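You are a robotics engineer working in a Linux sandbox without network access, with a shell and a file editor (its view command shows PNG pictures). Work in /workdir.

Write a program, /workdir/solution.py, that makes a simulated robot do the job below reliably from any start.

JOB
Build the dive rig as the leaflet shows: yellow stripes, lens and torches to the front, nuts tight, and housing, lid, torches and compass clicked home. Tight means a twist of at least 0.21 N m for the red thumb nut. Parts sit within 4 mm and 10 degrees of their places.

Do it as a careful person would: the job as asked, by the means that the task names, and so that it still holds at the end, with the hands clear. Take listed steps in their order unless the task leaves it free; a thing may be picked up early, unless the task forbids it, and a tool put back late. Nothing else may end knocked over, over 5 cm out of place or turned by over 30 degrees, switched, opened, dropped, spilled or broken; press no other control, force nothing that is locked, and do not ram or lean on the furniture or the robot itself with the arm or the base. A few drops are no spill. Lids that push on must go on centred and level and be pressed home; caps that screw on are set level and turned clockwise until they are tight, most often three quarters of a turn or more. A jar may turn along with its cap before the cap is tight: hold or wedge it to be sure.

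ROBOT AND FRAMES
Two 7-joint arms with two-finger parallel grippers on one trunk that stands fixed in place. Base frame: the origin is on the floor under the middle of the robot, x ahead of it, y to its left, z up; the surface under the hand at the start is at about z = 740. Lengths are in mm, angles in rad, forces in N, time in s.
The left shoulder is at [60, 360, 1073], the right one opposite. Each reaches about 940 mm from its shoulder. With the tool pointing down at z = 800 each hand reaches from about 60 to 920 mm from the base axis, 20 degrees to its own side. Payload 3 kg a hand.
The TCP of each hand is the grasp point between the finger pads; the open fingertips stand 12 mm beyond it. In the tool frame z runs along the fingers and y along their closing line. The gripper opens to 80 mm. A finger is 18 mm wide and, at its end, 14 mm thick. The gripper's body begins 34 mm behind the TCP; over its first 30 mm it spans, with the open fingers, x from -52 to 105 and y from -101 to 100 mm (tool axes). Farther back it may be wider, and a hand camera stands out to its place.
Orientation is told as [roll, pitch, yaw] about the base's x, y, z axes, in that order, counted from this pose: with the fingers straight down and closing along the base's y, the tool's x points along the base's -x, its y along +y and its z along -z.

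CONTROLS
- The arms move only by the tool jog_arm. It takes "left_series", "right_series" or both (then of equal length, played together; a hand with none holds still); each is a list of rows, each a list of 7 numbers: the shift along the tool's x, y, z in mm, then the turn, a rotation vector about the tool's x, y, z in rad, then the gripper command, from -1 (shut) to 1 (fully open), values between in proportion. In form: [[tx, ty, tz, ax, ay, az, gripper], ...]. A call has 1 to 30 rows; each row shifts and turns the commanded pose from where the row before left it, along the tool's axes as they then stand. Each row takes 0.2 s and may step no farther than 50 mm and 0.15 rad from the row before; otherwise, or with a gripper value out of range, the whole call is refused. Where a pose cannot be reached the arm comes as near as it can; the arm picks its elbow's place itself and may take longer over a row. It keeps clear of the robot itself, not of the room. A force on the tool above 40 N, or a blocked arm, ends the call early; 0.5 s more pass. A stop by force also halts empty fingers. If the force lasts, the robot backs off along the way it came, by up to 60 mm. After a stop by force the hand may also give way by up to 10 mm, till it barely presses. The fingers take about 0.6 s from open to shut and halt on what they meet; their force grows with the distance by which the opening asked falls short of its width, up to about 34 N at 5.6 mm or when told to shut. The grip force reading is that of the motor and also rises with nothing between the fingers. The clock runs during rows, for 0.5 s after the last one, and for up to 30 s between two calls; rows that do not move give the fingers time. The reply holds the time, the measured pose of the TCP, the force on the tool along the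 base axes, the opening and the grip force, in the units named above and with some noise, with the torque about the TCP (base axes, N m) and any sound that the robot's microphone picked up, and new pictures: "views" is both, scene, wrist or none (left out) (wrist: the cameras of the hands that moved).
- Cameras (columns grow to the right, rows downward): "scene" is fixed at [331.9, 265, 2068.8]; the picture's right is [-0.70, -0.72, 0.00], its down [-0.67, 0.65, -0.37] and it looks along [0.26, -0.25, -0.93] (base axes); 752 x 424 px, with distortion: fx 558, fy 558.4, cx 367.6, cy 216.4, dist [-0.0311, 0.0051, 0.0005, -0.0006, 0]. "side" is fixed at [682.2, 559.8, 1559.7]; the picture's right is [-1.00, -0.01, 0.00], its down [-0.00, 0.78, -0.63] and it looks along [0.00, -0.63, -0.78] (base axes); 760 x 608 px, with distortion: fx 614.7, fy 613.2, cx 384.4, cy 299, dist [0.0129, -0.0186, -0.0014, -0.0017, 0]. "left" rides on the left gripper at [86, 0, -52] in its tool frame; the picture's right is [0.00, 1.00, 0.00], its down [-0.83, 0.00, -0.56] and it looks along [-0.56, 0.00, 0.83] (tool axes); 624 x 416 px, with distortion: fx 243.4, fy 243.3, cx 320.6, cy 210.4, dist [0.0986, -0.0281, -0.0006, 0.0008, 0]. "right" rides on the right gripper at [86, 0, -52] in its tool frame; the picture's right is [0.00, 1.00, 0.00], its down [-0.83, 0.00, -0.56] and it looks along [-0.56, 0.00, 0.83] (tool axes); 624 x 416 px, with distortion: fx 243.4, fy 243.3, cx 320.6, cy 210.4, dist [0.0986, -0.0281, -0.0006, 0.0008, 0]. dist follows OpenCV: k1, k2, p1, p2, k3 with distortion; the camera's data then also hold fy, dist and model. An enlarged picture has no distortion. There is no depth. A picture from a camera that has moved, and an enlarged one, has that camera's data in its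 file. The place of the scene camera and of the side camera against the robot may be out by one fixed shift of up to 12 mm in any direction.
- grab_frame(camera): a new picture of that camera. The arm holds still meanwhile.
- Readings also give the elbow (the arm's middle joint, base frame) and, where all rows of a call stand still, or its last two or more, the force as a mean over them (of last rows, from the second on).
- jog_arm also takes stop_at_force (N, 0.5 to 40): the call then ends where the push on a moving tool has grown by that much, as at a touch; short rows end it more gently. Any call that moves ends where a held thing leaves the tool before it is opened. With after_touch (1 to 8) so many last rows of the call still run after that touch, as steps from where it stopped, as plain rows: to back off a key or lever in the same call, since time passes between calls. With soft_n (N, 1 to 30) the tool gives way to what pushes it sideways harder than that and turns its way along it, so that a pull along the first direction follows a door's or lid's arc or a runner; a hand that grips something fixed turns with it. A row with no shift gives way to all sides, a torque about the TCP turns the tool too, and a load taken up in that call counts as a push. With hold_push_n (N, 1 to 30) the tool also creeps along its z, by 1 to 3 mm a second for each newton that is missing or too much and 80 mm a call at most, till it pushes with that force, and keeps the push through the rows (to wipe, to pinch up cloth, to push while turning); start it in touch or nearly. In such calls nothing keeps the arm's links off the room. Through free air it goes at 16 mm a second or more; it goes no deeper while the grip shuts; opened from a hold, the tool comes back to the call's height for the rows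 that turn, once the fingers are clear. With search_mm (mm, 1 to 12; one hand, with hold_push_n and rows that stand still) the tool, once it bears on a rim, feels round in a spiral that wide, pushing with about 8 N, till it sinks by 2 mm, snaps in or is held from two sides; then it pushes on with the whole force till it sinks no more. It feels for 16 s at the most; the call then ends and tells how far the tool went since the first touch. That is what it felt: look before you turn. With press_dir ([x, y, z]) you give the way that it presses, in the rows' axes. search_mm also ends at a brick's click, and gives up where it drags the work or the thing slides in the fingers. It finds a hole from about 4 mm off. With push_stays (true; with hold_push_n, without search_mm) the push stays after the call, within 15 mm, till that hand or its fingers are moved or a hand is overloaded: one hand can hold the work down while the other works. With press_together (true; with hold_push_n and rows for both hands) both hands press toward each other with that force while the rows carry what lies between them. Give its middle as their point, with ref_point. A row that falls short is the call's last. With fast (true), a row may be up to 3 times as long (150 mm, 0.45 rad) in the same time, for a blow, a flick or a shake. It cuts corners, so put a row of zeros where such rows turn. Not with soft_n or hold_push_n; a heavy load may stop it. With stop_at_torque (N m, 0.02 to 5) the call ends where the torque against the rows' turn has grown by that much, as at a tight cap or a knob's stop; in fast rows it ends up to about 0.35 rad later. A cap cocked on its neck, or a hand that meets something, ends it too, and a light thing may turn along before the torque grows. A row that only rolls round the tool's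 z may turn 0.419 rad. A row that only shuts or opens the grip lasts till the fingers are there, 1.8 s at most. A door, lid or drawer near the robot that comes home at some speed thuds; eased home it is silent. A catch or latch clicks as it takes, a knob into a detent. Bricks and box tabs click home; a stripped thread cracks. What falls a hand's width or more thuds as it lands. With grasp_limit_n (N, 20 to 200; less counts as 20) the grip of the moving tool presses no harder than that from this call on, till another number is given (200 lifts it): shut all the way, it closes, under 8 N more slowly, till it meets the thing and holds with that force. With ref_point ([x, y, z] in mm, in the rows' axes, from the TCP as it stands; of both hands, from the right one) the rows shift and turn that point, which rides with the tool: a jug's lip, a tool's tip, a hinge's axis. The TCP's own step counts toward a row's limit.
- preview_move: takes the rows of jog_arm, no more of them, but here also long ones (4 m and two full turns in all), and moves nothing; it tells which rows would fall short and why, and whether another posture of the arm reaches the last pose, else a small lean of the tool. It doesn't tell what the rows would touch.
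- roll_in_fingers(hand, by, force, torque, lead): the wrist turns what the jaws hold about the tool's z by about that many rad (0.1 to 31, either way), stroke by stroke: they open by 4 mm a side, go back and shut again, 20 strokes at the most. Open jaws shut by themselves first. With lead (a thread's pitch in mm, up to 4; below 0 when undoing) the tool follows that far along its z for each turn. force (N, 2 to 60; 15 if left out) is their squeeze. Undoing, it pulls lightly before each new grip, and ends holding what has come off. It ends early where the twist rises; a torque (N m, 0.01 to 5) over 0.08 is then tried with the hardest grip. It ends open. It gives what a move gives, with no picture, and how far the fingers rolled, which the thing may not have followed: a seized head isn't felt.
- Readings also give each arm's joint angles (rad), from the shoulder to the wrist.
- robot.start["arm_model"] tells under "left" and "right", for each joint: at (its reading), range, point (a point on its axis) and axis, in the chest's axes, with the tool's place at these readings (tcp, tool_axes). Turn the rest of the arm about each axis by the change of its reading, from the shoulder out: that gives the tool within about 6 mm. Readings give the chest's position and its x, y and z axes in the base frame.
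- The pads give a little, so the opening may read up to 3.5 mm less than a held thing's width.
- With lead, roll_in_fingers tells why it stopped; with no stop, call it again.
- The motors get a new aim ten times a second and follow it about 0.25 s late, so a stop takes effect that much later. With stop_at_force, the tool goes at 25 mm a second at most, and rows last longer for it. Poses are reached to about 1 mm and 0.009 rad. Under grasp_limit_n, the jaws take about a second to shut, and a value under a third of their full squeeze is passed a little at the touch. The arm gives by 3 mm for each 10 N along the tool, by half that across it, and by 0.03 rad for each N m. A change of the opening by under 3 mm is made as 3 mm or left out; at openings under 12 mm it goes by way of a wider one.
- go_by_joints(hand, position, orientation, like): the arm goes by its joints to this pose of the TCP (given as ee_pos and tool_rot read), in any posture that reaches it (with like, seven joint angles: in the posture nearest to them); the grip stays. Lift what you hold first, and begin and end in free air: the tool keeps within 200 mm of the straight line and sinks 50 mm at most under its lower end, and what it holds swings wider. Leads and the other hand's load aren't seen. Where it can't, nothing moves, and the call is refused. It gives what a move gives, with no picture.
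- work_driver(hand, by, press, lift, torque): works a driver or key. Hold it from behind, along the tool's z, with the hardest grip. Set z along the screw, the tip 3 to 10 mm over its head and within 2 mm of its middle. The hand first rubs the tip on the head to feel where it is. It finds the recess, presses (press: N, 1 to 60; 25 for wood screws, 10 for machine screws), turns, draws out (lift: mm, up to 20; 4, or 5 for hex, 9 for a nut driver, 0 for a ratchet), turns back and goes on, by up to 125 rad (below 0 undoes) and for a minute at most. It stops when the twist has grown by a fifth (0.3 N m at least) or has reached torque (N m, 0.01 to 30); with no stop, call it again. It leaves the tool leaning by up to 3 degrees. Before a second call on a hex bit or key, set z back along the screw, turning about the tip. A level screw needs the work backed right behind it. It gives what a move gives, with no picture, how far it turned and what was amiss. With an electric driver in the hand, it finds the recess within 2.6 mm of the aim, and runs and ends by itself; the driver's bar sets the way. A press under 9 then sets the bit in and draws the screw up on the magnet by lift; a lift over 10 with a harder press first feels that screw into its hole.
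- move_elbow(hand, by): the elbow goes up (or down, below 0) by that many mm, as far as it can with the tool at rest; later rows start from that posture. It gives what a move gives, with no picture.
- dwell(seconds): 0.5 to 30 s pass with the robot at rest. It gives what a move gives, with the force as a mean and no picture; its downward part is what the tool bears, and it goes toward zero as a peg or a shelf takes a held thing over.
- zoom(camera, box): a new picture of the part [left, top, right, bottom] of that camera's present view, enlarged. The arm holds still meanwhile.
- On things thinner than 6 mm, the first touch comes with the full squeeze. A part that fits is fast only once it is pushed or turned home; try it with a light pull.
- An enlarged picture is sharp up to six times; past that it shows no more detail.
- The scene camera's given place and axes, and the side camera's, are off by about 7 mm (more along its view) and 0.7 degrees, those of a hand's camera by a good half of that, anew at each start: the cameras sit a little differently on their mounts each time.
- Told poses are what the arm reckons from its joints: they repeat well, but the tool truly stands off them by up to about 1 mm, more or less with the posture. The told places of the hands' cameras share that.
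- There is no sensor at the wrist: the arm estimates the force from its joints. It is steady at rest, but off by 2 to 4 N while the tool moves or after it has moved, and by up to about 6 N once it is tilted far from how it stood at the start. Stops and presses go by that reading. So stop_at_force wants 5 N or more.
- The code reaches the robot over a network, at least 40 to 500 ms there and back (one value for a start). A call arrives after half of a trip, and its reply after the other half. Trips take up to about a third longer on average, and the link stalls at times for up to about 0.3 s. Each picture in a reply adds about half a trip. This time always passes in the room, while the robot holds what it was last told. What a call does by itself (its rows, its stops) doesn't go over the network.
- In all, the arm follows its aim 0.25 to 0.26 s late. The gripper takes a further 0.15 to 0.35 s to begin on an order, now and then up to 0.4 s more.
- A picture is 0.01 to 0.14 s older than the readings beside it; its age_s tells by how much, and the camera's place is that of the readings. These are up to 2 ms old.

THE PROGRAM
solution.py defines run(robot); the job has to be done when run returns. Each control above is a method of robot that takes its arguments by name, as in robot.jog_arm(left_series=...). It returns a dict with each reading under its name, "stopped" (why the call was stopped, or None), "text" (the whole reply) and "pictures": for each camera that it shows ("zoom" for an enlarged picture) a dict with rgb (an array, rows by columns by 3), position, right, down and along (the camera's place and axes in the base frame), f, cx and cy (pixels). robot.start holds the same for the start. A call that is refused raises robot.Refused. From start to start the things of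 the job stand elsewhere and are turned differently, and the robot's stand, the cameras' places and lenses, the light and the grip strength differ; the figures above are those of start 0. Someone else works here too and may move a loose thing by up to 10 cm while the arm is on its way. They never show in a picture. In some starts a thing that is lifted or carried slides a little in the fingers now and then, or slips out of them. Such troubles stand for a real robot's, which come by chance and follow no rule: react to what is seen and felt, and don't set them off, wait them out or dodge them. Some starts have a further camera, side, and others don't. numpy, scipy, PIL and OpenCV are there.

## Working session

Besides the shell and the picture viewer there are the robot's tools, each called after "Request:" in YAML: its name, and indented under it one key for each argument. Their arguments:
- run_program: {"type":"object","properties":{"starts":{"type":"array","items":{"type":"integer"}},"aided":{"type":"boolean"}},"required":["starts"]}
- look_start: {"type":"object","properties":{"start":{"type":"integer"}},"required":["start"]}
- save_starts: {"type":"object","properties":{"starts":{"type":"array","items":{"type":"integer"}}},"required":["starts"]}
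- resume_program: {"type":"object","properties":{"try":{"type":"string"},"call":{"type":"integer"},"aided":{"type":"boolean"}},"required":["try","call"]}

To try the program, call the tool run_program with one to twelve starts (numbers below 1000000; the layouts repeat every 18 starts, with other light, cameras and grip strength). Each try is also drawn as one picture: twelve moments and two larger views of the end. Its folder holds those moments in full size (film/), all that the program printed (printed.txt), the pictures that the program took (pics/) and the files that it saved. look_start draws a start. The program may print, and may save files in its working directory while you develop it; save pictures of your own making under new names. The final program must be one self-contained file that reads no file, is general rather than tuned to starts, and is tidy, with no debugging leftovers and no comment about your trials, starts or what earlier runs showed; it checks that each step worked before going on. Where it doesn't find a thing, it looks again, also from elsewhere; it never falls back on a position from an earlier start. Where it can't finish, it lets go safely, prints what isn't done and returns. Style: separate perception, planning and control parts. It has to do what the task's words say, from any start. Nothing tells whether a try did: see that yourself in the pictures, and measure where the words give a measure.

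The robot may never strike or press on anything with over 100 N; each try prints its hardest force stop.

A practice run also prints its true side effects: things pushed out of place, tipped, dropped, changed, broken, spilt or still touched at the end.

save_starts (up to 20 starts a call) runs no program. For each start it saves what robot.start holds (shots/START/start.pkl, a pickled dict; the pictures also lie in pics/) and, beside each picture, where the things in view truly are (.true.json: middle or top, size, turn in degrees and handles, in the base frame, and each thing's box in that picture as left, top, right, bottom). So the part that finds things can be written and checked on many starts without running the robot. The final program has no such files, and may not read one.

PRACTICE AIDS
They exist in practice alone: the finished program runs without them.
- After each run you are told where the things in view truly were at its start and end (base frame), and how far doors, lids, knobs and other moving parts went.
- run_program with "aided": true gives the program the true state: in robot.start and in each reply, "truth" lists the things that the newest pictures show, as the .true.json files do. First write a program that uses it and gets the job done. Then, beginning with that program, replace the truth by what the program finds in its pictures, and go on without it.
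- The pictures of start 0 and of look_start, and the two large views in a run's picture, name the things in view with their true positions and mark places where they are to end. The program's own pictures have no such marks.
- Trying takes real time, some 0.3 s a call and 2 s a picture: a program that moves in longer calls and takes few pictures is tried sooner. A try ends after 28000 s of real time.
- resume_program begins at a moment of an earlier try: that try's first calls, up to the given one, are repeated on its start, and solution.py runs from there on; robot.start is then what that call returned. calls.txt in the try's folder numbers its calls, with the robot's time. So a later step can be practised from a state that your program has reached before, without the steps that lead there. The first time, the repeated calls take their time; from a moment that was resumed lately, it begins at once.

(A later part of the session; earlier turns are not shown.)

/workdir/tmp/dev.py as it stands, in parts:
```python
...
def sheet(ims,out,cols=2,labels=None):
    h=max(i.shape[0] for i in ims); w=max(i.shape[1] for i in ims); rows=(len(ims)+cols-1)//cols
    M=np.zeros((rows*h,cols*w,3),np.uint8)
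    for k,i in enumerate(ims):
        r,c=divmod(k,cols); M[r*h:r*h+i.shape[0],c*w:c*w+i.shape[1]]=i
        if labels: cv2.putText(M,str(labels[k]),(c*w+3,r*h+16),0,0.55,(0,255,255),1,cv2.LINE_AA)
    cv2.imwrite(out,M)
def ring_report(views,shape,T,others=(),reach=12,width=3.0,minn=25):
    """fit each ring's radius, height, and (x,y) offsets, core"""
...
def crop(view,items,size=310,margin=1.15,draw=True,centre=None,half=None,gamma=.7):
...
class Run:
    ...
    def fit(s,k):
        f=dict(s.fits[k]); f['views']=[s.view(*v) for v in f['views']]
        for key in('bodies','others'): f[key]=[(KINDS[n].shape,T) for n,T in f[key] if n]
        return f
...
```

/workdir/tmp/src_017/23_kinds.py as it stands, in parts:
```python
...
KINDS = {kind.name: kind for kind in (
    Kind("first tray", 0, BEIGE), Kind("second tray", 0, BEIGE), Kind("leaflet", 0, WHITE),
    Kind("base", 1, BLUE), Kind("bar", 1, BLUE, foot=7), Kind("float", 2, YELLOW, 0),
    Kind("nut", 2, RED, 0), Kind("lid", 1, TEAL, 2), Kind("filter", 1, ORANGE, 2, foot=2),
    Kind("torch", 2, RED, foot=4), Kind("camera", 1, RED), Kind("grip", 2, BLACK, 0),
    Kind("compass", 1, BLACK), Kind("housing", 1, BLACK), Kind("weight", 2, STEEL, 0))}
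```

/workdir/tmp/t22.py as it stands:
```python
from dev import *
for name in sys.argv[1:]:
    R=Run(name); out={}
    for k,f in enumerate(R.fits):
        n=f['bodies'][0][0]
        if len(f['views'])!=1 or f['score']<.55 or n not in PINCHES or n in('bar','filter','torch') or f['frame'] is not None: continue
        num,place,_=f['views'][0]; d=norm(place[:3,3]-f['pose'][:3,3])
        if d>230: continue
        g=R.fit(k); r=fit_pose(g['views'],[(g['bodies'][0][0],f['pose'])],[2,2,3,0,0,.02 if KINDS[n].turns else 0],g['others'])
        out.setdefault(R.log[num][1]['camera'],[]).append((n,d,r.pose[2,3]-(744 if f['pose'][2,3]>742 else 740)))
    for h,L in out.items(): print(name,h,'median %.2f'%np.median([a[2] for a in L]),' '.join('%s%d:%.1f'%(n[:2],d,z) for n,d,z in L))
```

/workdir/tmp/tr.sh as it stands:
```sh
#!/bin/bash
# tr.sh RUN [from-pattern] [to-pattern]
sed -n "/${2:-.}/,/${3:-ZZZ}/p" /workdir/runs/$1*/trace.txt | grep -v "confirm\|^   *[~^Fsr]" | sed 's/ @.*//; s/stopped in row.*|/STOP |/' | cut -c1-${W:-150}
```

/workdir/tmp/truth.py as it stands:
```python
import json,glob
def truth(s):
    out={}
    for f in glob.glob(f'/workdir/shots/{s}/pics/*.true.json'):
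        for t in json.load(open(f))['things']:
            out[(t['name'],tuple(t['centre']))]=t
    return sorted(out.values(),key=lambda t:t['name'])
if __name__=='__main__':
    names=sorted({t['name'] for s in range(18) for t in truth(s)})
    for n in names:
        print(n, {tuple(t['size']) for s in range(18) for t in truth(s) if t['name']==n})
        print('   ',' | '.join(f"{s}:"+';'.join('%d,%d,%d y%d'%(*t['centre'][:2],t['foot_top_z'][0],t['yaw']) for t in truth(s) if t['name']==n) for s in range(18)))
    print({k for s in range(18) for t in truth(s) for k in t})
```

```bash
cd /workdir; W=180 tmp/tr.sh 018_start5 "===== 0_h" "===== 1_c" | head -24; W=180 tmp/tr.sh 018_start1 "===== 8_bar" "TROUBLE"; W=180 tmp/tr.sh 018_start2 "." "===== 0_h" | grep -v "found [fnltcghw]"; grep -h "found bar\|confirm bar" runs/018_start2/trace.txt | head; W=180 tmp/tr.sh 018_start2 | tail -4; cd tmp; python t22.py 018_start1 018_start2 018_start3 018_start5
```

```text
[42] ===== 0_housing t=74.2 cpu 18
[42] plan housing True 4.30 0.00
[44] take housing left [763.84 388.44 781.62   1.58   0.38   0.  ] 54 [ -8.9 -17.3]
[49] gripped 37.40 [0.  0.5 0.2]
[53] held housing #169 e0.62 c0.91 n1026 in1.0 x=-1.15,-0.022,-0.7,0.004,0.013,-0.002
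[53] rig #172 e0.68 c0.82 n1127 in1.0 x=0.081,0.11,-0.27,0.001
[53] miss [ 0.43 -1.71] [ 0.02   0.005 -0.003] 95.34
[56] held housing #174 e0.60 c0.72 n1026 in1.0 x=0.14,-0.021,-0.16,-0.002,0.001,-0
[56] rig #176 e0.63 c0.79 n1035 in0.9 x=0.071,0.38,0.037,-0.001
[56] miss [-0.11 -0.21] [-0.002 -0.004 -0.002] 14.40
[56] drop 0.00 None
[56] TROUBLE the housing has slid too far in the fingers
[59] held housing #178 e0.60 c0.96 n513 in1.0 x=-0.16,0.019,0.12,-0.002,0.004,-0.002
[61] set down [ 0.1 -0.5 -1.3] 3.20
[64] plan housing True 3.90 0.00
[66] take housing left [482.69 249.61 777.4    0.01   0.38   0.  ] 54 [-21.9 -51.4]
[71] gripped 37.40 [ 0.5 -0.2  0.4]
[75] held housing #183 e0.66 c0.93 n1028 in1.0 x=-0.87,-0.06,0.52,0.004,0.007,0.005
[75] rig #184 e0.69 c0.73 n1210 in1.0 x=0.41,-0.19,-0.15,0.002
[75] miss [-0.6  -1.43] [0.013 0.007 0.003] 137.51
[78] held housing #185 e0.59 c0.69 n1030 in1.0 x=-0.081,0.076,0.052,-0.003,0,-0.003
[78] rig #188 e0.63 c0.78 n1034 in0.9 x=-0.42,-0.088,-0.1,-0.002
[78] miss [ 0.09 -0.47] [-0.007 -0.007  0.002] 13.83
[78] drop 0.00 0.00
[214] ===== 8_bar t=442.1 cpu 41
[214] plan bar True 4.00 0.00
[217] take bar right [ 723.27 -356.12  766.47    3.14    0.     -0.02] 52 [ -8.8 -13.1]
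[222] gripped 35.70 [0.7 0.1 0.4]
[229] rig #232 e0.65 c0.77 n1164 in0.9 x=-0.33,0.85,-0.53,0.001
[232] held bar #233 e0.68 c0.88 n1002 in0.6 x=0.36,-0.21,-0.14,-0.006,-0.007,-0.002
[232] miss [-0.15  1.53] [-0.012 -0.006  0.002] 40.57
[235] held bar #234 e0.69 c0.90 n1002 in0.6 x=-0.004,-0.003,-0.01,-0,-0,0
[235] miss [-0.66 -0.47] [-0.    -0.003  0.002] 29.48
[235] drop 0.00 0.00
[238] inserted 0.80 [-1.1 -1.4  5. ] -1.30
[242] rig #235 e0.83 c0.54 n215 in0.9 x=1.13,-4.24,0.23,0.011
[242] seated bar #236 e0.76 c0.81 n1059 in0.8 x=-0.72,4.25,0.77,0.007,-0.005,-0.009
[242] TROUBLE the bar is not home
[8] mount [ 0.071  1.792 -3.912 -0.    -0.002  0.005] 0.97
[21] mount [-0.207  0.116  5.358 -0.    -0.003  0.001] 0.95
[26] first tray 0.9242267 #0 e0.70 c0.83 n700 in1.0 x=-0.18,0.053,0.007
[26] second tray 0.6506848 #1 e0.54 c0.63 n649 in1.0 x=2.21,-0.52,-0.002
[26] leaflet #2 e0.91 c0.82 n679 in0.6 x=0.48,2.26,0.005
[26] found bar #17 e0.72 c0.74 n622 in1.0 x=6.88,-1.02,-5.34,0.001,0.009,0.004
[26] ===== base t=28.4 cpu 11
[58] TROUBLE no base was found
[90] TROUBLE no base was found
[102] found base #188 e0.72 c0.77 n656 in0.9 x=1.76,-1.94,-0.22,-0.001
[102] plan base True 5.40 0.00
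[104] take base left [653.41  -8.65 766.12   0.78   0.23   0.  ] 64 [-11.4 -48.8]
[109] gripped 47.90 [ 0.  -0.1  0.2]
[112] held base #195 e0.69 c0.83 n622 in0.7 x=-0.24,-0.059,0.19,0.001,0.002,-0.001
[114] set down [-0.1 -0.6 -1.2] 0.80
[117] ===== 0_housing t=209.4 cpu 24
[119] take camera left [640.97 338.01 784.43   1.61   0.     0.  ] 42 [-10.  -35.5]
[124] gripped 25.60 [-0.3  0.5  0.3]
[128] held camera #204 e0.68 c0.95 n223 in1.0 x=-0.11,-0.11,3.74,0.001,0.06,0.001
[130] set down [-0.1 -0.2 -0.4] 5.40
[135] take grip left [798.71 334.75 823.29   0.     0.     0.  ] 45 [-66.3 -74.6]
[140] gripped 29.60 [0.2 0.5 0.2]
[143] held grip #210 e0.87 c1.00 n162 in1.0 x=-4.8,-0.043,1.43,-0.006,0.024,-0
[145] set down [ 0.7 -0.3 -2.1] -0.20
[148] plan housing True 3.80 0.00
[150] take housing left [702.92 335.11 779.07  -1.57   0.38   0.  ] 54 [-19.5 -49.1]
[155] gripped 38.00 [0.1 0.3 0.1]
[159] held housing #219 e0.60 c0.92 n1030 in1.0 x=-6.23,-0.11,14.2,-0,0.008,0.003
[159] rig #220 e0.49 c0.65 n1097 in1.0 x=-2.03,0.84,-0.25,0.003
[159] miss [1.03 2.01] [-0.007 -0.001  0.003] 61.24
[162] held housing #221 e0.67 c0.88 n1030 in1.0 x=0.2,0.045,-0.19,0,-0.002,-0.002
[162] rig #222 e0.60 c0.63 n1053 in0.9 x=0.33,-0.22,-0.15,-0.002
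[162] miss [-0.54 -0.14] [0.002 0.002 0.002] 14.64
[162] drop 0.00 0.00
[165]    ! jog_arm 322.30 STOP | 
[165] inserted 1.90 [1.4 0.3 1.2] -1.30
[166]    ! jog_arm 325.30 STOP | heard: snap
[166] pressed [0.4 0.5 1.5] 1
[170] rig #223 e0.63 c0.77 n1227 in0.9 x=-0.15,0.42,0.072,0
[170] seated housing #224 e0.70 c0.95 n1096 in1.0 x=-0.08,0.027,1.23,0.003,0.005,0.001
[170] ===== 1_camera t=328.5 cpu 42
[170] plan camera True 9.00 15.21
[172] take camera left [419.59 249.01 779.92  -1.57   0.6    0.  ] 80 [-23.8 -22.8]
[177] gripped 64.00 [ 0.6 -0.6 -0.7]
[181] held camera #228 e0.90 c0.96 n648 in1.0 x=-0.27,0.046,0.28,-0,0.001,-0.001
[181] rig #229 e0.71 c0.70 n810 in1.0 x=0.084,-0.8,-0.079,-0
[181] carrier housing #230 e0.64 c0.98 n896 in1.0 x=0.025,-0.27,0.24,-0
[181] miss [-3.1  -0.68] [ 0.002 -0.002 -0.005] 133.52
[185] held camera #231 e0.88 c0.96 n648 in1.0 x=-0.024,-0.015,0.01,-0.001,-0.001,-0.001
[185] rig #232 e0.63 c0.81 n520 in1.0 x=0.34,-0.5,-0.11,-0.003
[185] carrier housing #233 e0.71 c1.00 n664 in1.0 x=0.16,0.21,0.34,0
[185] miss [ 0.7  -1.48] [-0.002  0.002  0.001] 39.87
[188] held camera #234 e0.88 c0.94 n648 in1.0 x=-0.013,-0.005,0.005,-0,-0,0
[188] rig #235 e0.62 c0.82 n527 in1.0 x=-0.05,0.015,0.023,0.002
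[188] carrier housing #236 e0.71 c0.98 n676 in1.0 x=-0.019,-0.045,0.15,0
[188] miss [-0.34 -0.19] [-0.002  0.002  0.001] 39.38
[188] drop 15.21 15.56
[191] inserted 15.30 [-1.6  0.  -1. ] -0.40
[195] rig #237 e0.69 c0.84 n850 in1.0 x=-0.12,-0.018,0.6,0.001
[195] seated camera #238 e0.74 c1.00 n648 in1.0 x=-0.51,0.56,-0.1,0.003,0.001,-0.024
[195] ===== 2_lid t=371.4 cpu 45
[195] plan lid True 4.90 0.00
[197] take lid left [573.21 335.43 759.69  -1.57   0.38   0.  ] 45 [ -0.2 -29.7]
[202] gripped 37.60 [-0.2 -0.9  0. ]
[207] held lid #242 e0.79 c0.95 n466 in1.0 x=-0.71,-0.023,0.11,-0.002,0.002,-0
[207] rig #243 e0.67 c0.85 n526 in1.0 x=1.22,0.54,-0.57,0.001
[207] carrier housing #244 e0.70 c1.00 n470 in1.0 x=0.008,0.23,0.078,-0.005
[207] miss [ 0.68 -2.14] [ 0.002 -0.002 -0.002] 98.24
[210] held lid #245 e0.76 c0.93 n466 in1.0 x=0.17,0.003,-0.18,-0.002,0.002,-0
[210] rig #246 e0.71 c0.92 n586 in0.9 x=0.73,0.018,-0.26,-0.002
[210] carrier housing #247 e0.86 c0.93 n282 in1.0 x=-0.3,-0.011,0.089,0.002
[210] miss [0.2  0.12] [ 0.001  0.003 -0.001] 16.94
[210] drop 0.00 0.00
[213]    ! jog_arm 410.30 STOP | 
[213] inserted 1.20 [-0.6  0.5 -0.3] -0.80
[214]    ! jog_arm 413.40 STOP | heard: snap
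[214] pressed [-0.4  2.3  0.5] 2
[218] rig #248 e0.75 c0.88 n882 in0.9 x=-0.45,-0.21,0.52,0.001
[218] seated lid #249 e0.78 c0.97 n496 in1.0 x=0.035,-0.19,-0.14,-0.003,-0.006,-0
[218] ===== 3_filter t=416.6 cpu 49
[218] plan filter True 2.00 18.84
[220] take filter left [584.65 223.51 787.91   1.56   0.23   0.  ] 20 [-17.4 -59.8]
[225] gripped 3.40 [-0.4  0.4 -0.4]
[229] held filter #254 e0.92 c0.98 n112 in1.0 x=0.85,-0.068,1.02,0.003,0.008,-0.002
[229] rig #255 e0.75 c0.91 n598 in1.0 x=-1.92,0.79,-0.46,-0
[229] carrier housing #256 e0.67 c0.77 n358 in1.0 x=0.075,-0.5,0.013,0.003
[229] miss [-0.24  0.78] [-0.004 -0.001 -0.002] 59.58
[232] held filter #257 e0.90 c0.96 n120 in1.0 x=0.76,0.055,-1.38,0.001,-0,0
[232] rig #258 e0.74 c0.90 n509 in0.9 x=0.089,0.17,0.37,0.002
[232] carrier housing #259 e0.69 c0.79 n294 in1.0 x=0.002,0.29,-0.016,0.01
[232] miss [ 0.5  -0.78] [-0.004  0.     0.009] 30.24
[232] drop 18.84 17.68
[235] inserted 16.90 [ 2.   0.7 -0.4] -1.40
[239] rig #260 e0.72 c0.91 n657 in1.0 x=-0.046,-0.056,-0.58,-0
[239] seated filter #261 e0.64 c0.99 n128 in1.0 x=0.32,0.077,-0.46,0,0.001,-0.005
[239] ===== 4_weight t=453.2 cpu 51
[239] plan weight True 5.00 76.70
[241] take weight left [683.69 206.36 759.84  -1.57  -0.23   0.  ] 62 [ -1.1 -19.6]
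[246] gripped 45.40 [ 0.1  0.4 -0.2]
[250] held weight #266 e0.77 c0.95 n364 in1.0 x=-0.22,-0.002,0.39,0.003,-0.003,-0.001
[250] rig #267 e0.74 c0.92 n563 in1.0 x=0.8,-1.1,-0.56,-0
[250] miss [-1.07 -0.33] [ 0.004 -0.001 -0.01 ] 137.81
[253] held weight #268 e0.79 c0.95 n364 in1.0 x=-0.14,0.015,0.1,-0,-0.001,-0.001
[253] rig #269 e0.73 c0.86 n512 in1.0 x=-0.16,-0.11,-0.47,-0.001
[253] miss [-0.36  0.69] [-0.002 -0.005  0.004] 125.51
[253] drop 76.70 76.46
[256] inserted 76.20 [ 1.1 -0.3 -0.7] -2.50
[260] rig #270 e0.73 c0.91 n1050 in1.0 x=-0.26,0.067,1.21,-0.001
[260] seated weight #271 e0.67 c0.79 n370 in1.0 x=-0.39,0.036,1.02,-0.003,0.003
[260] ===== 5_weight t=492.1 cpu 56
[260] plan weight True 6.70 77.90
[262] take weight left [773.57 220.89 757.24  -2.62   0.     0.  ] 53 [ -0.2 -40.5]
[267] gripped 45.40 [-0.4 -0.2 -0. ]
[271] held weight #275 e0.78 c0.98 n330 in1.0 x=-0.63,-0.007,0.45,-0,0.002,-0.002
[271] rig #276 e0.75 c0.86 n629 in1.0 x=0.28,0.3,0.046,0.003
[271] miss [-1.16  1.92] [-0.    -0.006 -0.   ] 138.36
[274] held weight #277 e0.80 c0.98 n330 in1.0 x=-0.023,0.009,-0.008,-0,-0,-0.003
[274] rig #278 e0.72 c0.86 n492 in1.0 x=-0.14,0.47,-0.57,-0.001
[274] miss [-0.04 -0.75] [-0.004  0.001 -0.011] 124.84
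[274] drop 77.90 77.51
[277] inserted 77.70 [ 0.7 -0.7  0.1] -1.80
[281] rig #279 e0.77 c0.90 n1101 in1.0 x=-0.072,-0.19,0.33,0
[281] seated weight #280 e0.74 c0.89 n362 in1.0 x=-0.39,-0.36,0.17,0.005,0.004
[281] ===== 6_grip t=529.5 cpu 59
[281] plan grip True 0.00 0.00
[283] take grip left [680.02 136.49 819.27   0.     0.     0.  ] 45 [ -56.5 -102.5]
[288] gripped 29.10 [-0.1 -0.5  0.2]
[292] held grip #283 e0.86 c1.00 n328 in1.0 x=-3.09,-0.011,1.83,-0.003,0.023,0
[292] rig #284 e0.73 c0.87 n790 in1.0 x=-0.34,0.29,-0.78,-0.003
[292] miss [-2.81  0.47] [-0.003 -0.026  0.001] 124.58
[295] held grip #285 e0.87 c1.00 n328 in1.0 x=-0.25,0.008,0.13,0.001,0.002,-0
[295] rig #286 e0.72 c0.89 n704 in1.0 x=-0.077,0.43,-0.043,-0
[295] miss [-0.23 -0.46] [-0.     0.001 -0.008] 113.30
[295] drop 0.00 0.00
[298] inserted -0.30 [ 2.4 -1.1  4.8] 0.20
[302] rig #287 e0.68 c0.85 n771 in1.0 x=0.28,-0.36,0.43,0.002
[302] seated grip #288 e0.85 c1.00 n314 in1.0 x=0.31,-0.22,0.1,0.002,-0.005
[302] ===== 7_grip t=566.0 cpu 61
[302] plan grip True 1.40 0.00
[304] take grip left [419.25 300.63 819.26   0.     0.     0.  ] 45 [ -66.3 -107.3]
[309] gripped 29.10 [0.1 0.9 0.5]
[313] held grip #291 e0.88 c1.00 n322 in1.0 x=-3.05,-0.006,1.86,0.011,0.024,-0
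[313] rig #292 e0.74 c0.85 n708 in1.0 x=0.21,-0.37,0.19,-0
[313] miss [-1.35 -0.28] [ 0.013 -0.021  0.006] 123.71
[316] held grip #293 e0.87 c1.00 n322 in1.0 x=-0.24,0.045,0.12,0.001,0.002,0
[316] rig #294 e0.73 c0.85 n648 in1.0 x=0.15,0.55,0.31,0.002
[316] miss [ 0.6  -0.39] [ 0.003  0.002 -0.001] 113.49
[316] drop 0.00 0.00
[319] inserted -0.90 [1.1 1.4 0.9] 0.20
[323] rig #295 e0.69 c0.86 n757 in1.0 x=-0.3,-0.27,-0.1,0.001
[323] seated grip #296 e0.83 c1.00 n312 in1.0 x=0.055,-0.6,0.077,0,-0.005
[323] ===== 8_bar t=601.2 cpu 63
[323] plan bar True 4.30 0.00
[326] take bar right [ 651.09 -396.17  757.31    2.98   -0.04   -0.12] 52 [  0.7 -32.6]
[331] TROUBLE the hand met something on its way to the bar
[331] plan bar True 10.10 0.00
[333] take bar right [ 653.17 -397.58  762.3     3.02   -0.19   -0.24] 43 [  0.2 -22. ]
[338] gripped 35.70 [-0.3  0.3 -0.2]
[343]    ! jog_arm 651.70 STOP | 
[343] TROUBLE the right arm did not get through (stopped in row 4 (right hand): the held thing left the tool; the commanded pose is now the measured one)
[351] found bar #307 e0.82 c0.88 n651 in1.0 x=-3.77,-1.9,-9.31,-0.032,0.006,-0.002
[354] take nut right [ 623.56 -206.75  758.43    2.09    0.15    0.  ] 46 [-0.2 -8.7]
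[359] gripped 29.30 [0.7 0.1 0.6]
[362] held nut #314 e0.81 c1.00 n109 in1.0 x=-0.99,-0.13,0.67,0,0.004,-0
[364] set down [ 0.4  0.3 -1. ] 2.40
[369] take nut right [ 420.93 -249.41  754.38    2.62    0.15    0.  ] 46 [ -0.1 -39. ]
[374] gripped 29.30 [-0.5  0.7  0.3]
[377] held nut #318 e0.82 c1.00 n109 in1.0 x=-0.98,-0.11,0.81,0.001,0.001,-0
[379]    ! jog_arm 721.30 STOP | 
[379] set down [-0.5 -0.3 -1.2] 1.70
[384] take nut right [ 420.38 -250.14  754.39    2.62    0.15    0.  ] 46 [ -0.1 -39. ]
[389] gripped 29.40 [ 0.4 -0.1  0.8]
[392] held nut #322 e0.83 c1.00 n109 in1.0 x=-1.06,-0.12,0.68,0,0.006,-0
[394]    ! jog_arm 745.10 STOP | 
[394] set down [ 0.1  0.4 -1. ] 1.00
[399] take nut right [ 420.39 -249.36  754.39    2.62    0.15    0.  ] 46 [ -0.1 -39. ]
[404] gripped 29.30 [ 0.2 -0.4  0.2]
[407] held nut #326 e0.83 c0.99 n110 in1.0 x=-1.01,-0.12,0.78,0.001,0.006,-0
[409]    ! jog_arm 769.10 STOP | 
[409] set down [-0.   0.5 -1.3] 1.30
[414] take nut right [ 420.68 -249.63  754.38    2.62    0.15    0.  ] 46 [ -0.1 -39. ]
[419] gripped 29.30 [-0.4 -0.1  0.1]
[422] held nut #330 e0.83 c1.00 n110 in1.0 x=-0.98,-0.14,0.89,0.001,0.003,-0
[424] set down [ 0.3  0.4 -1.1] 4.00
[429] take nut right [ 420.72 -249.64  754.4     2.62    0.15    0.  ] 46 [ -0.2 -39. ]
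[434] gripped 29.30 [-0.5 -0.1  0.3]
[437] held nut #334 e0.84 c1.00 n110 in1.0 x=-0.96,-0.14,0.67,0,0.005,-0
[439] set down [ 0.1  0.1 -1.3] 3.80
[444] take nut right [ 420.68 -250.21  754.39    2.62    0.15    0.  ] 46 [ -0.1 -39. ]
[449] gripped 29.40 [0.9 0.3 0.6]
[452] held nut #338 e0.82 c1.00 n109 in1.0 x=-1.12,-0.087,0.45,0.002,0.009,0
[454]    ! jog_arm 838.80 STOP | 
[454] set down [-0.5 -0.4 -1.2] 0.80
[459] take nut right [ 420.11 -250.13  754.38    2.62    0.15    0.  ] 46 [ -0.1 -39. ]
[464] gripped 29.30 [ 0.  -0.6 -0. ]
[467] held nut #342 e0.83 c0.99 n110 in1.0 x=-0.91,-0.14,0.92,0,0.003,-0
[469]    ! jog_arm 862.00 STOP | 
[469] set down [-0.3 -0.  -1.2] 1.20
[472] TROUBLE the bar could not be taken
[474] take nut right [ 420.31 -249.88  754.39    2.62    0.15    0.  ] 46 [ -0.1 -39. ]
[479] gripped 29.30 [ 0.3  0.5 -0.4]
[482] held nut #346 e0.82 c1.00 n109 in1.0 x=-0.92,-0.11,0.81,0.001,0.002,0
[484] set down [ 0.8  0.5 -1.2] 4.10
[489] take nut right [ 421.44 -249.5   754.38    2.62    0.15    0.  ] 46 [ -0.1 -39. ]
[494] gripped 29.30 [-0.6  0.4  0.3]
[497] held nut #350 e0.82 c0.99 n110 in1.0 x=-0.94,-0.13,0.98,0.001,0.004,-0
[499] set down [ 0.5  0.6 -1.2] 6.70
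[504] take nut right [ 421.04 -249.48  754.38    2.62    0.15    0.  ] 46 [ -0.1 -39. ]
[509] gripped 29.30 [1.  0.7 0.1]
[512] held nut #354 e0.82 c1.00 n110 in1.0 x=-0.83,-0.14,0.96,-0,0.011,-0
[514]    ! jog_arm 933.00 STOP | 
[514] set down [ 0.4 -0.4 -1.2] 1.20
[519] take nut right [ 420.64 -250.21  754.39    2.62    0.15    0.  ] 46 [ -0.1 -39. ]
[524] gripped 29.30 [-0.3 -0.   0.6]
[527] held nut #358 e0.82 c1.00 n110 in1.0 x=-1,-0.12,0.8,0,0.003,-0
[529] set down [-0.1 -0.2 -1.2] 5.70
[534] take nut right [ 420.38 -250.68  754.37    2.62    0.15    0.  ] 46 [ -0.1 -39. ]
[539] gripped 29.30 [ 0.3  0.2 -0.1]
[542] held nut #362 e0.81 c1.00 n109 in1.0 x=-1.1,-0.11,0.74,0.002,0.01,0
[544]    ! jog_arm 980.40 STOP | 
[544] set down [-0.  -0.4 -1.2] 0.30
[549] take nut right [ 420.69 -250.51  754.38    2.62    0.15    0.  ] 46 [ -0.1 -39. ]
[554] gripped 29.30 [1.1 0.5 0.1]
[557] held nut #366 e0.81 c0.99 n110 in1.0 x=-0.62,-0.12,0.92,0.001,0.001,-0
[559] set down [ 0.5 -0.3 -1.3] 3.40
[564] take nut right [ 420.79 -249.87  754.4     2.62    0.15    0.  ] 46 [ -0.2 -39. ]
[569] gripped 29.30 [ 0.5 -0.4  0.2]
[572] held nut #370 e0.79 c1.00 n110 in1.0 x=-1.1,-0.14,0.82,-0,0.01,-0
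[574]    ! jog_arm 1027.20 STOP | 
[574] set down [ 1.3  0.3 -1.1] 1.60
[579] take nut right [ 421.63 -250.16  754.39    2.62    0.15    0.  ] 46 [ -0.2 -39. ]
[584] gripped 29.40 [-0.4  1.1 -0.2]
[587] held nut #374 e0.83 c1.00 n109 in1.0 x=-1.26,-0.1,0.9,0.003,0.01,0
[589] set down [ 0.4 -0.3 -1.2] 5.00
[592] TROUBLE the bar could not be taken
[594] take nut right [ 420.86 -250.21  754.39    2.62    0.15    0.  ] 46 [ -0.1 -39. ]
[599] gripped 29.30 [0.1 0.2 0.1]
[600]    ! jog_arm 1069.20 STOP | 
[600] TROUBLE the nut did not come up with the hand
GAVE UP the nut did not come up with the hand
[26] found bar #17 e0.72 c0.74 n622 in1.0 x=6.88,-1.02,-5.34,0.001,0.009,0.004 @651.7,-396.9,745.7 y-8.9 l0.01
[326] confirm bar #297 e0.71 c0.82 n567 in0.8 x=-0.63,-0.1,0.082,0.12,0.034,-0.006 @650.8,-394.8,745.9 y-9.1 l0.12
[329] confirm bar #300 e0.72 c0.92 n504 in0.8 x=1.99,-1.17,3.38,0.15,-0.003,-0.001 @653.1,-394.2,749.5 y-9.2 l0.27
[333] confirm bar #301 e0.75 c0.91 n565 in0.8 x=-0.46,0.16,-1.22,-0.024,0,0 @652.6,-394.0,748.3 y-9.2 l0.24
[336] confirm bar #304 e0.74 c0.92 n500 in0.8 x=0.049,-0.32,1.34,0.022,-0,-0.002 @652.7,-394.3,749.6 y-9.2 l0.26
[351] found bar #307 e0.82 c0.88 n651 in1.0 x=-3.77,-1.9,-9.31,-0.032,0.006,-0.002 @487.6,2.3,737.7 y-90.4 l0.03
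[599] gripped 29.30 [0.1 0.2 0.1]
[600]    ! jog_arm 1069.20 STOP | 
[600] TROUBLE the nut did not come up with the hand
GAVE UP the nut did not come up with the hand
018_start1 left median -1.41 ba196:-1.6 we213:-4.8 ba132:-1.3 ba173:-1.3 ho186:0.2 li225:-1.3 gr200:-2.1 ho143:-1.1 ca216:-0.1 ca155:-0.5 li130:-1.5 gr219:-1.6 we209:-4.2 we177:-0.5 we120:-1.5 we177:-1.2 gr158:-0.2 we117:-1.1 gr221:-1.9 gr172:-2.0 gr213:-2.4 gr164:-1.8
018_start1 right median -1.65 fl181:-1.8 nu214:-1.3 nu170:-1.6 fl207:-2.2 nu199:-1.7 co180:0.0 nu118:-2.0 nu118:-1.1
018_start2 left median -1.19 ba203:-2.0 ba138:-1.0 ca151:-1.2 ca189:-0.6 gr223:-2.2 ho205:-0.6 gr179:-2.4 gr222:-2.8 ho201:-1.3 ho153:-0.6 ca162:-0.7 li202:-0.1 li136:-1.4 we175:-0.6 gr224:-1.3 we189:0.1 we122:-0.1 we188:-0.6 we127:-1.2 gr180:-2.3 gr180:-2.8
018_start2 right median -1.11 fl206:-1.3 fl213:-1.4 nu181:-0.4 fl180:-1.7 fl168:-1.2 nu169:-1.8 nu121:-1.0 nu161:-1.1 nu162:-1.1 nu121:-0.9 nu161:-1.3 nu162:-1.2 nu121:-1.0 nu162:-1.4 nu162:-1.2 nu121:-1.0 nu161:-1.2 nu162:-1.3 nu122:-0.7 nu160:-1.1 nu162:-0.9 nu121:-0.8 nu160:-1.0 nu161:-1.1 nu121:-0.7 nu162:-1.3 nu162:-1.3 nu120:-0.8 nu161:-1.1 nu162:-1.1 nu121:-0.7 nu160:-1.2 nu162:-1.2 nu122:-0.9 nu160:-1.2 nu162:-1.2 nu121:-0.7 nu161:-1.3 nu162:-1.1 nu121:-0.9 nu161:-1.0 nu161:-1.4 nu121:-0.7 nu161:-1.2 nu162:-1.2 nu121:-0.9 nu161:-1.3 nu163:-1.0 nu121:-0.8 nu162:-1.3 nu162:-1.1 nu121:-0.8 nu159:-1.2 nu162:-1.2 nu122:-0.7
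018_start3 right median -2.28 ba176:-2.5 gr206:-3.2 ba131:-2.1 ba174:-1.5
018_start3 left median -1.57 ho202:-0.2 ca212:-1.0 gr205:-1.7 we207:-0.4 we214:-4.2 ho153:-1.6 ca229:-0.3 ca157:-1.3 li179:-0.3 we185:-3.9 li134:-1.5 gr190:-1.6 we206:-2.6 we186:-1.2 gr227:-1.7 we155:-2.2 gr194:-1.8 we121:-1.6 we187:-1.3 gr228:-2.0 we123:-1.5 gr224:-1.5 gr176:-1.8 gr218:-1.6 gr176:-2.0
018_start5 left median -1.99 ba140:-2.0 ba182:-2.0 ho211:-0.7 ca220:-1.6 gr206:-2.2 we220:-5.1 ho159:-2.0 ho199:-1.9 ho202:-2.1 ho158:-1.9 ca163:-1.4 li139:-1.7 gr224:-2.6 we182:-0.7 gr161:-2.5 we187:-3.0 we126:-2.1 we175:-1.2 we166:-1.8 we128:-1.7 gr181:-2.7 gr228:-2.8 gr180:-2.9
018_start5 right median -1.59 fl217:-1.3 nu225:-1.5 nu126:-2.0 nu183:-0.9 fl169:-2.2 co192:0.3 nu126:-1.0 nu164:-1.7 nu164:-1.5 nu127:-1.8 nu162:-1.7 nu165:-1.5 nu126:-1.7 nu162:-1.6 nu165:-1.5 nu126:-1.7
```

View /workdir/runs/018_start3/film.png

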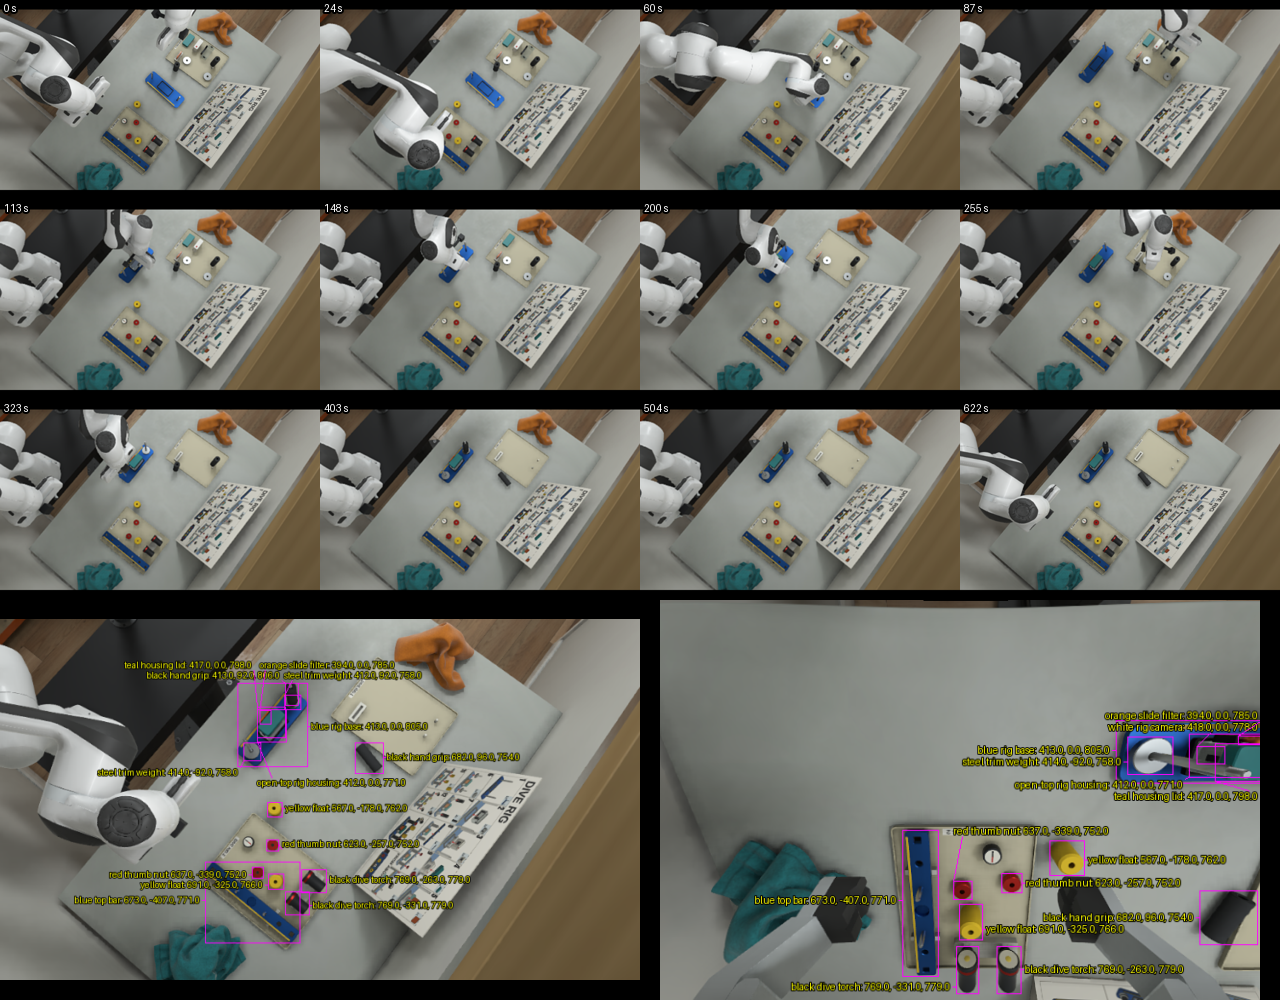

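```bash
cd /workdir/tmp; sed -n 60,120p dev.py; cat t22.py; cat dims.py | head -30
```

```text
def crop(view,items,size=310,margin=1.15,draw=True,centre=None,half=None,gamma=.7):
    sh,T=items[0]; C=inv(view.pose)
    uv=view.pixels(apply(C@T,sh.edge)); uv=uv[view.inside(uv)]
    c=(uv.min(0)+uv.max(0))/2; h=(uv.max(0)-uv.min(0)).max()/2*margin; k=size/2/h
    M=np.array([[-k,0,size/2+k*c[0]],[0,-k,size/2+k*c[1]]]); im=cv2.warpAffine((255*(view.rgb[:,:,::-1]/255.)**gamma).astype(np.uint8),M,(size,size),flags=cv2.INTER_CUBIC)
    if draw:
      for j,(sh,T) in enumerate(items):
        s=Sighting(view,sh,C@T,[(a,C@b) for i,(a,b) in enumerate(items) if i!=j]+[(a,C@b) for a,b in view.blockers],most=3000)
        for u in s.uv@M[:,:2].T+M[:,2]: cv2.circle(im,(int(u[0]*16),int(u[1]*16)),12,(0,255,0),-1,cv2.LINE_AA,4)
    return im
def survey_views(s):
    S,C,B=pickle.load(open('/workdir/tmp/ba.pkl','rb')); d='010_start0' if s==0 else f'011_start{s}'; out={}
    L=pickle.load(open(f'/workdir/runs/{d}/log.pkl','rb')); grey={}
    for n,h,p,r in L:
        if n[:4]=='wide': grey.setdefault(h,[]).append(p['rgb'][20:110,200:420].reshape(-1,3))
    for n,h,p,r in L:
        if n[:4] in('wide','zoom'):
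            v=View(p,meas(r,h)@CAMERA_MOUNT@twist(C[d,h][:6]),np.median(np.concatenate(grey[h]),axis=0)); v.hand=h; v.tool=meas(r,h); out[n,h]=v
    return out
def ortho(v,z,x0,x1,y0,y1,k=1.0):
    X,Y=np.meshgrid(np.arange(x1,x0,-1/k),np.arange(y1,y0,-1/k),indexing='ij'); uv=v.project(np.stack([X,Y,X*0+z],-1)).astype(np.float32)
    im=cv2.remap(v.rgb[:,:,::-1].copy(),uv[...,0],uv[...,1],cv2.INTER_CUBIC)
    for x in range(int(np.ceil(x0/50))*50,x1,50): cv2.line(im,(0,int((x1-x)*k)),(6,int((x1-x)*k)),(0,255,255)); cv2.putText(im,str(x),(8,int((x1-x)*k)+4),0,.35,(0,255,255))
    for y in range(int(np.ceil(y0/50))*50,y1,50): cv2.line(im,(int((y1-y)*k),0),(int((y1-y)*k),6),(0,255,255)); cv2.putText(im,str(y),(int((y1-y)*k)-10,16),0,.35,(0,255,255))
    return im
KEY={'rig base':'base','trim weight':'weight','hand grip':'grip','rig camera':'camera','filter':'filter','top bar':'bar','float':'float','rig housing':'housing','housing lid':'lid','thumb nut':'nut','torch':'torch'}
def true_poses(s):
    out=[]
    for t in truth(s):
        k=[v for n,v in KEY.items() if n in t['name']][0]; T=pose(*t['centre'][:2],t['foot_top_z'][0],np.radians(t['yaw']))
        out.append((k,T@pose(y=4.5) if k=='housing' else T))
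    return out
def with_fingers(V):
    for v in V.values(): v.blockers=[(finger_shape(80),v.tool)]
    return V
class Run:
    def __init__(s,name):
        s.dir=glob.glob(f'/workdir/runs/{name}*')[0]; s.start,s.log,s.fits=pickle.load(open(s.dir+'/log.pkl','rb'))
    def reading(s,n):
        return next(r for _,_,r in s.log[n::-1] if 'left_ee_pos' in r)
    def view(s,n,place=None,grey=None):
        name,k,r=s.log[n]; p=dict(next(iter(r['pictures'].values()))); p['rgb']=cv2.imdecode(p['rgb'],1); h=k['camera']; rd=s.reading(n)
        v=View(p,place if place is not None else meas(rd,h)@CAMERA_MOUNT,grey); v.tool=meas(rd,h); v.blockers=[(finger_shape(round(rd[h+'_width'])),v.tool)]; return v
    def fit(s,k):
        f=dict(s.fits[k]); f['views']=[s.view(*v) for v in f['views']]
        for key in('bodies','others'): f[key]=[(KINDS[n].shape,T) for n,T in f[key] if n]
        return f
    def show(s,k,scale=1):
        f=s.fit(k); M=f['pose']@inv(f['bodies'][0][1])
        return [overlay(v,[(a,M@T) for a,T in f['bodies']],scale,f['others']) for v in f['views']]
    def calls(s,a,b,h=None):
        for n in range(a-1,min(b,len(s.log))):
            name,k,r=s.log[n]
            if 'left_ee_pos' not in r: continue
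            hh=h or k.get('hand') or ('left' if 'left_series' in k else 'right'); rows=np.array(k.get(hh+'_series',[[0]*7]))
            print(n+1,name[:4],hh[0],len(rows),rows[:,:3].sum(0).round(1),k.get('stop_at_force',''),'t',r['t'],r[hh+'_ee_pos'],r[hh+'_tool_rot'],'F',r[hh+'_ft_force'],'M',r[hh+'_wrist_torque'],'w',r[hh+'_width'],'STOP' if r['stopped'] else '')
from dev import *
for name in sys.argv[1:]:
    R=Run(name); out={}
    for k,f in enumerate(R.fits):
        n=f['bodies'][0][0]
        if len(f['views'])!=1 or f['score']<.55 or n not in PINCHES or n in('bar','filter','torch') or f['frame'] is not None: continue
        num,place,_=f['views'][0]; d=norm(place[:3,3]-f['pose'][:3,3])
        if d>230: continue
        g=R.fit(k); r=fit_pose(g['views'],[(g['bodies'][0][0],f['pose'])],[2,2,3,0,0,.02 if KINDS[n].turns else 0],g['others'])
        out.setdefault(R.log[num][1]['camera'],[]).append((n,d,r.pose[2,3]-(744 if f['pose'][2,3]>742 else 740)))
    for h,L in out.items(): print(name,h,'median %.2f'%np.median([a[2] for a in L]),' '.join('%s%d:%.1f'%(n[:2],d,z) for n,d,z in L))
import sys; sys.path.insert(0,'/workdir/tmp')
from dev import *
def shrink(v,f):
    k=f/v.focal[0]
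    if k>=1: return v
    rgb=cv2.resize(v.rgb,None,fx=k,fy=k,interpolation=cv2.INTER_AREA)
    w=View(dict(rgb=rgb,f=f,cx=(v.centre[0]+.5)*k-.5,cy=(v.centre[1]+.5)*k-.5),v.pose,v.grey); w.blockers=v.blockers; return w
def fit_dims(make,P,views,T,round_=False,fixed=(),f=650,others=(),sig=1.5,spacing=1.0,psig=(.7,.7,.5,.003,.003,.003),quiet=False,widths=(5,4,3,2.5,2,1.5,1.2,1,1,1)):
    views=[shrink(v,f) for v in views]; names=[k for k in P if k not in fixed]; P0=dict(P); P={k:v+(0 if k in fixed else 0.0037*(1+i%7)) for i,(k,v) in enumerate(P.items())}
    build=lambda P:Shape(make(type('p',(),P)),spacing)
    sh=build(P); Ts=[]
    mid=lambda T:pose(*apply(T,sh.middle))
    for v in views: Ts.append(fit_pose([v],[(sh,T)],[2,2,1.5,0,0,0 if round_ else .015],others=[(a,T@b) for a,b in others]).pose)
    n=len(names); N=n+6*len(views)
    for wd in widths:
        sh=build(P); D=[]
        for k in names:
            for e in (1e-5,-1e-5,1e-6,-1e-6):
                s2=build({**P,k:P[k]+e})
                if len(s2.edge)==len(sh.edge): break
            D.append((s2.edge-sh.edge)/e if len(s2.edge)==len(sh.edge) else print("tie",k) or 0*sh.edge)
        H=np.zeros((N,N)); g=np.zeros(N); ws=[]
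        for i,v in enumerate(views):
            C=inv(v.pose); s=Sighting(v,sh,C@Ts[i],[(a,C@Ts[i]@b) for a,b in others]+[(a,C@b) for a,b in v.blockers],most=4000)
            if len(s.uv)<5: continue
            s.scan(int(3*wd)+3); off,w=s.nearest(np.zeros(len(s.uv)),wd); ws.append(w.mean()/.85)
            J=np.zeros((len(w),N))
            for j,d in enumerate(D): J[:,j]=((v.pixels(apply(C@Ts[i],s.points+1e-3*d[s.index]))-s.uv)*s.across).sum(1)/1e-3
            for j in range(6): J[:,n+6*i+j]=s.shifts(C@nudged(Ts[i],1e-4*np.eye(6)[j]))/1e-4
            w=w*.3; H+=J.T@(J*w[:,None]); g+=J.T@(w*off)
```

```bash
cd /workdir/tmp; cat > t24.py <<'E'
from dev import *
ims=[]
for name,ks in (('018_start2',(285,288)),('018_start5',None),('018_start1',None)):
    R=Run(name)
    ks=[k for k,f in enumerate(R.fits) if f['bodies'][0][0]=='grip' and len(f['views'])==2]
    for k in (ks[1],ks[2]):
        f=R.fit(k); ims.append(crop(f['views'][1],[(KINDS['grip'].shape,f['pose'])],400,draw=name!='018_start5',gamma=.5))
    f=R.fit(ks[1]); print(name); ring_report(f['views'][1:],KINDS['grip'].shape,f['pose'],minn=10)
sheet(ims,'m1.png',3)
E
python t24.py
```

```text
018_start2
  solid 0 ring -1 (0, 0)         -> r 0.07 z -0.00 off -0.01 0.02  n=82 agree 0.84
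  solid 0 ring  1 (14.7, 1.2)    -> r 14.78 z 1.23 off 0.03 0.03  n=20 agree 1.02
  solid 0 ring  2 (14.7, 84)     -> r 14.65 z 84.02 off 0.02 0.07  n=46 agree 0.82
  solid 0 ring  3 (5.7, 84)      -> r 5.91 z 84.06 off 0.02 -0.05  n=18 agree 0.99
018_start5
  solid 0 ring -1 (0, 0)         -> r 0.08 z 0.00 off -0.01 0.04  n=82 agree 0.87
  solid 0 ring  1 (14.7, 1.2)    -> r 14.78 z 1.26 off 0.07 -0.01  n=20 agree 1.02
  solid 0 ring  2 (14.7, 84)     -> r 14.51 z 84.00 off 0.04 0.15  n=46 agree 0.79
  solid 0 ring  3 (5.7, 84)      -> r 5.88 z 84.03 off 0.01 0.02  n=18 agree 1.01
018_start1
  solid 0 ring -1 (0, 0)         -> r 0.03 z -0.00 off -0.00 0.03  n=82 agree 0.85
  solid 0 ring  1 (14.7, 1.2)    -> r 14.80 z 1.24 off 0.04 -0.00  n=20 agree 1.02
  solid 0 ring  2 (14.7, 84)     -> r 14.53 z 84.02 off 0.04 0.04  n=46 agree 0.83
  solid 0 ring  3 (5.7, 84)      -> r 5.90 z 84.05 off 0.01 0.02  n=18 agree 1.00
```

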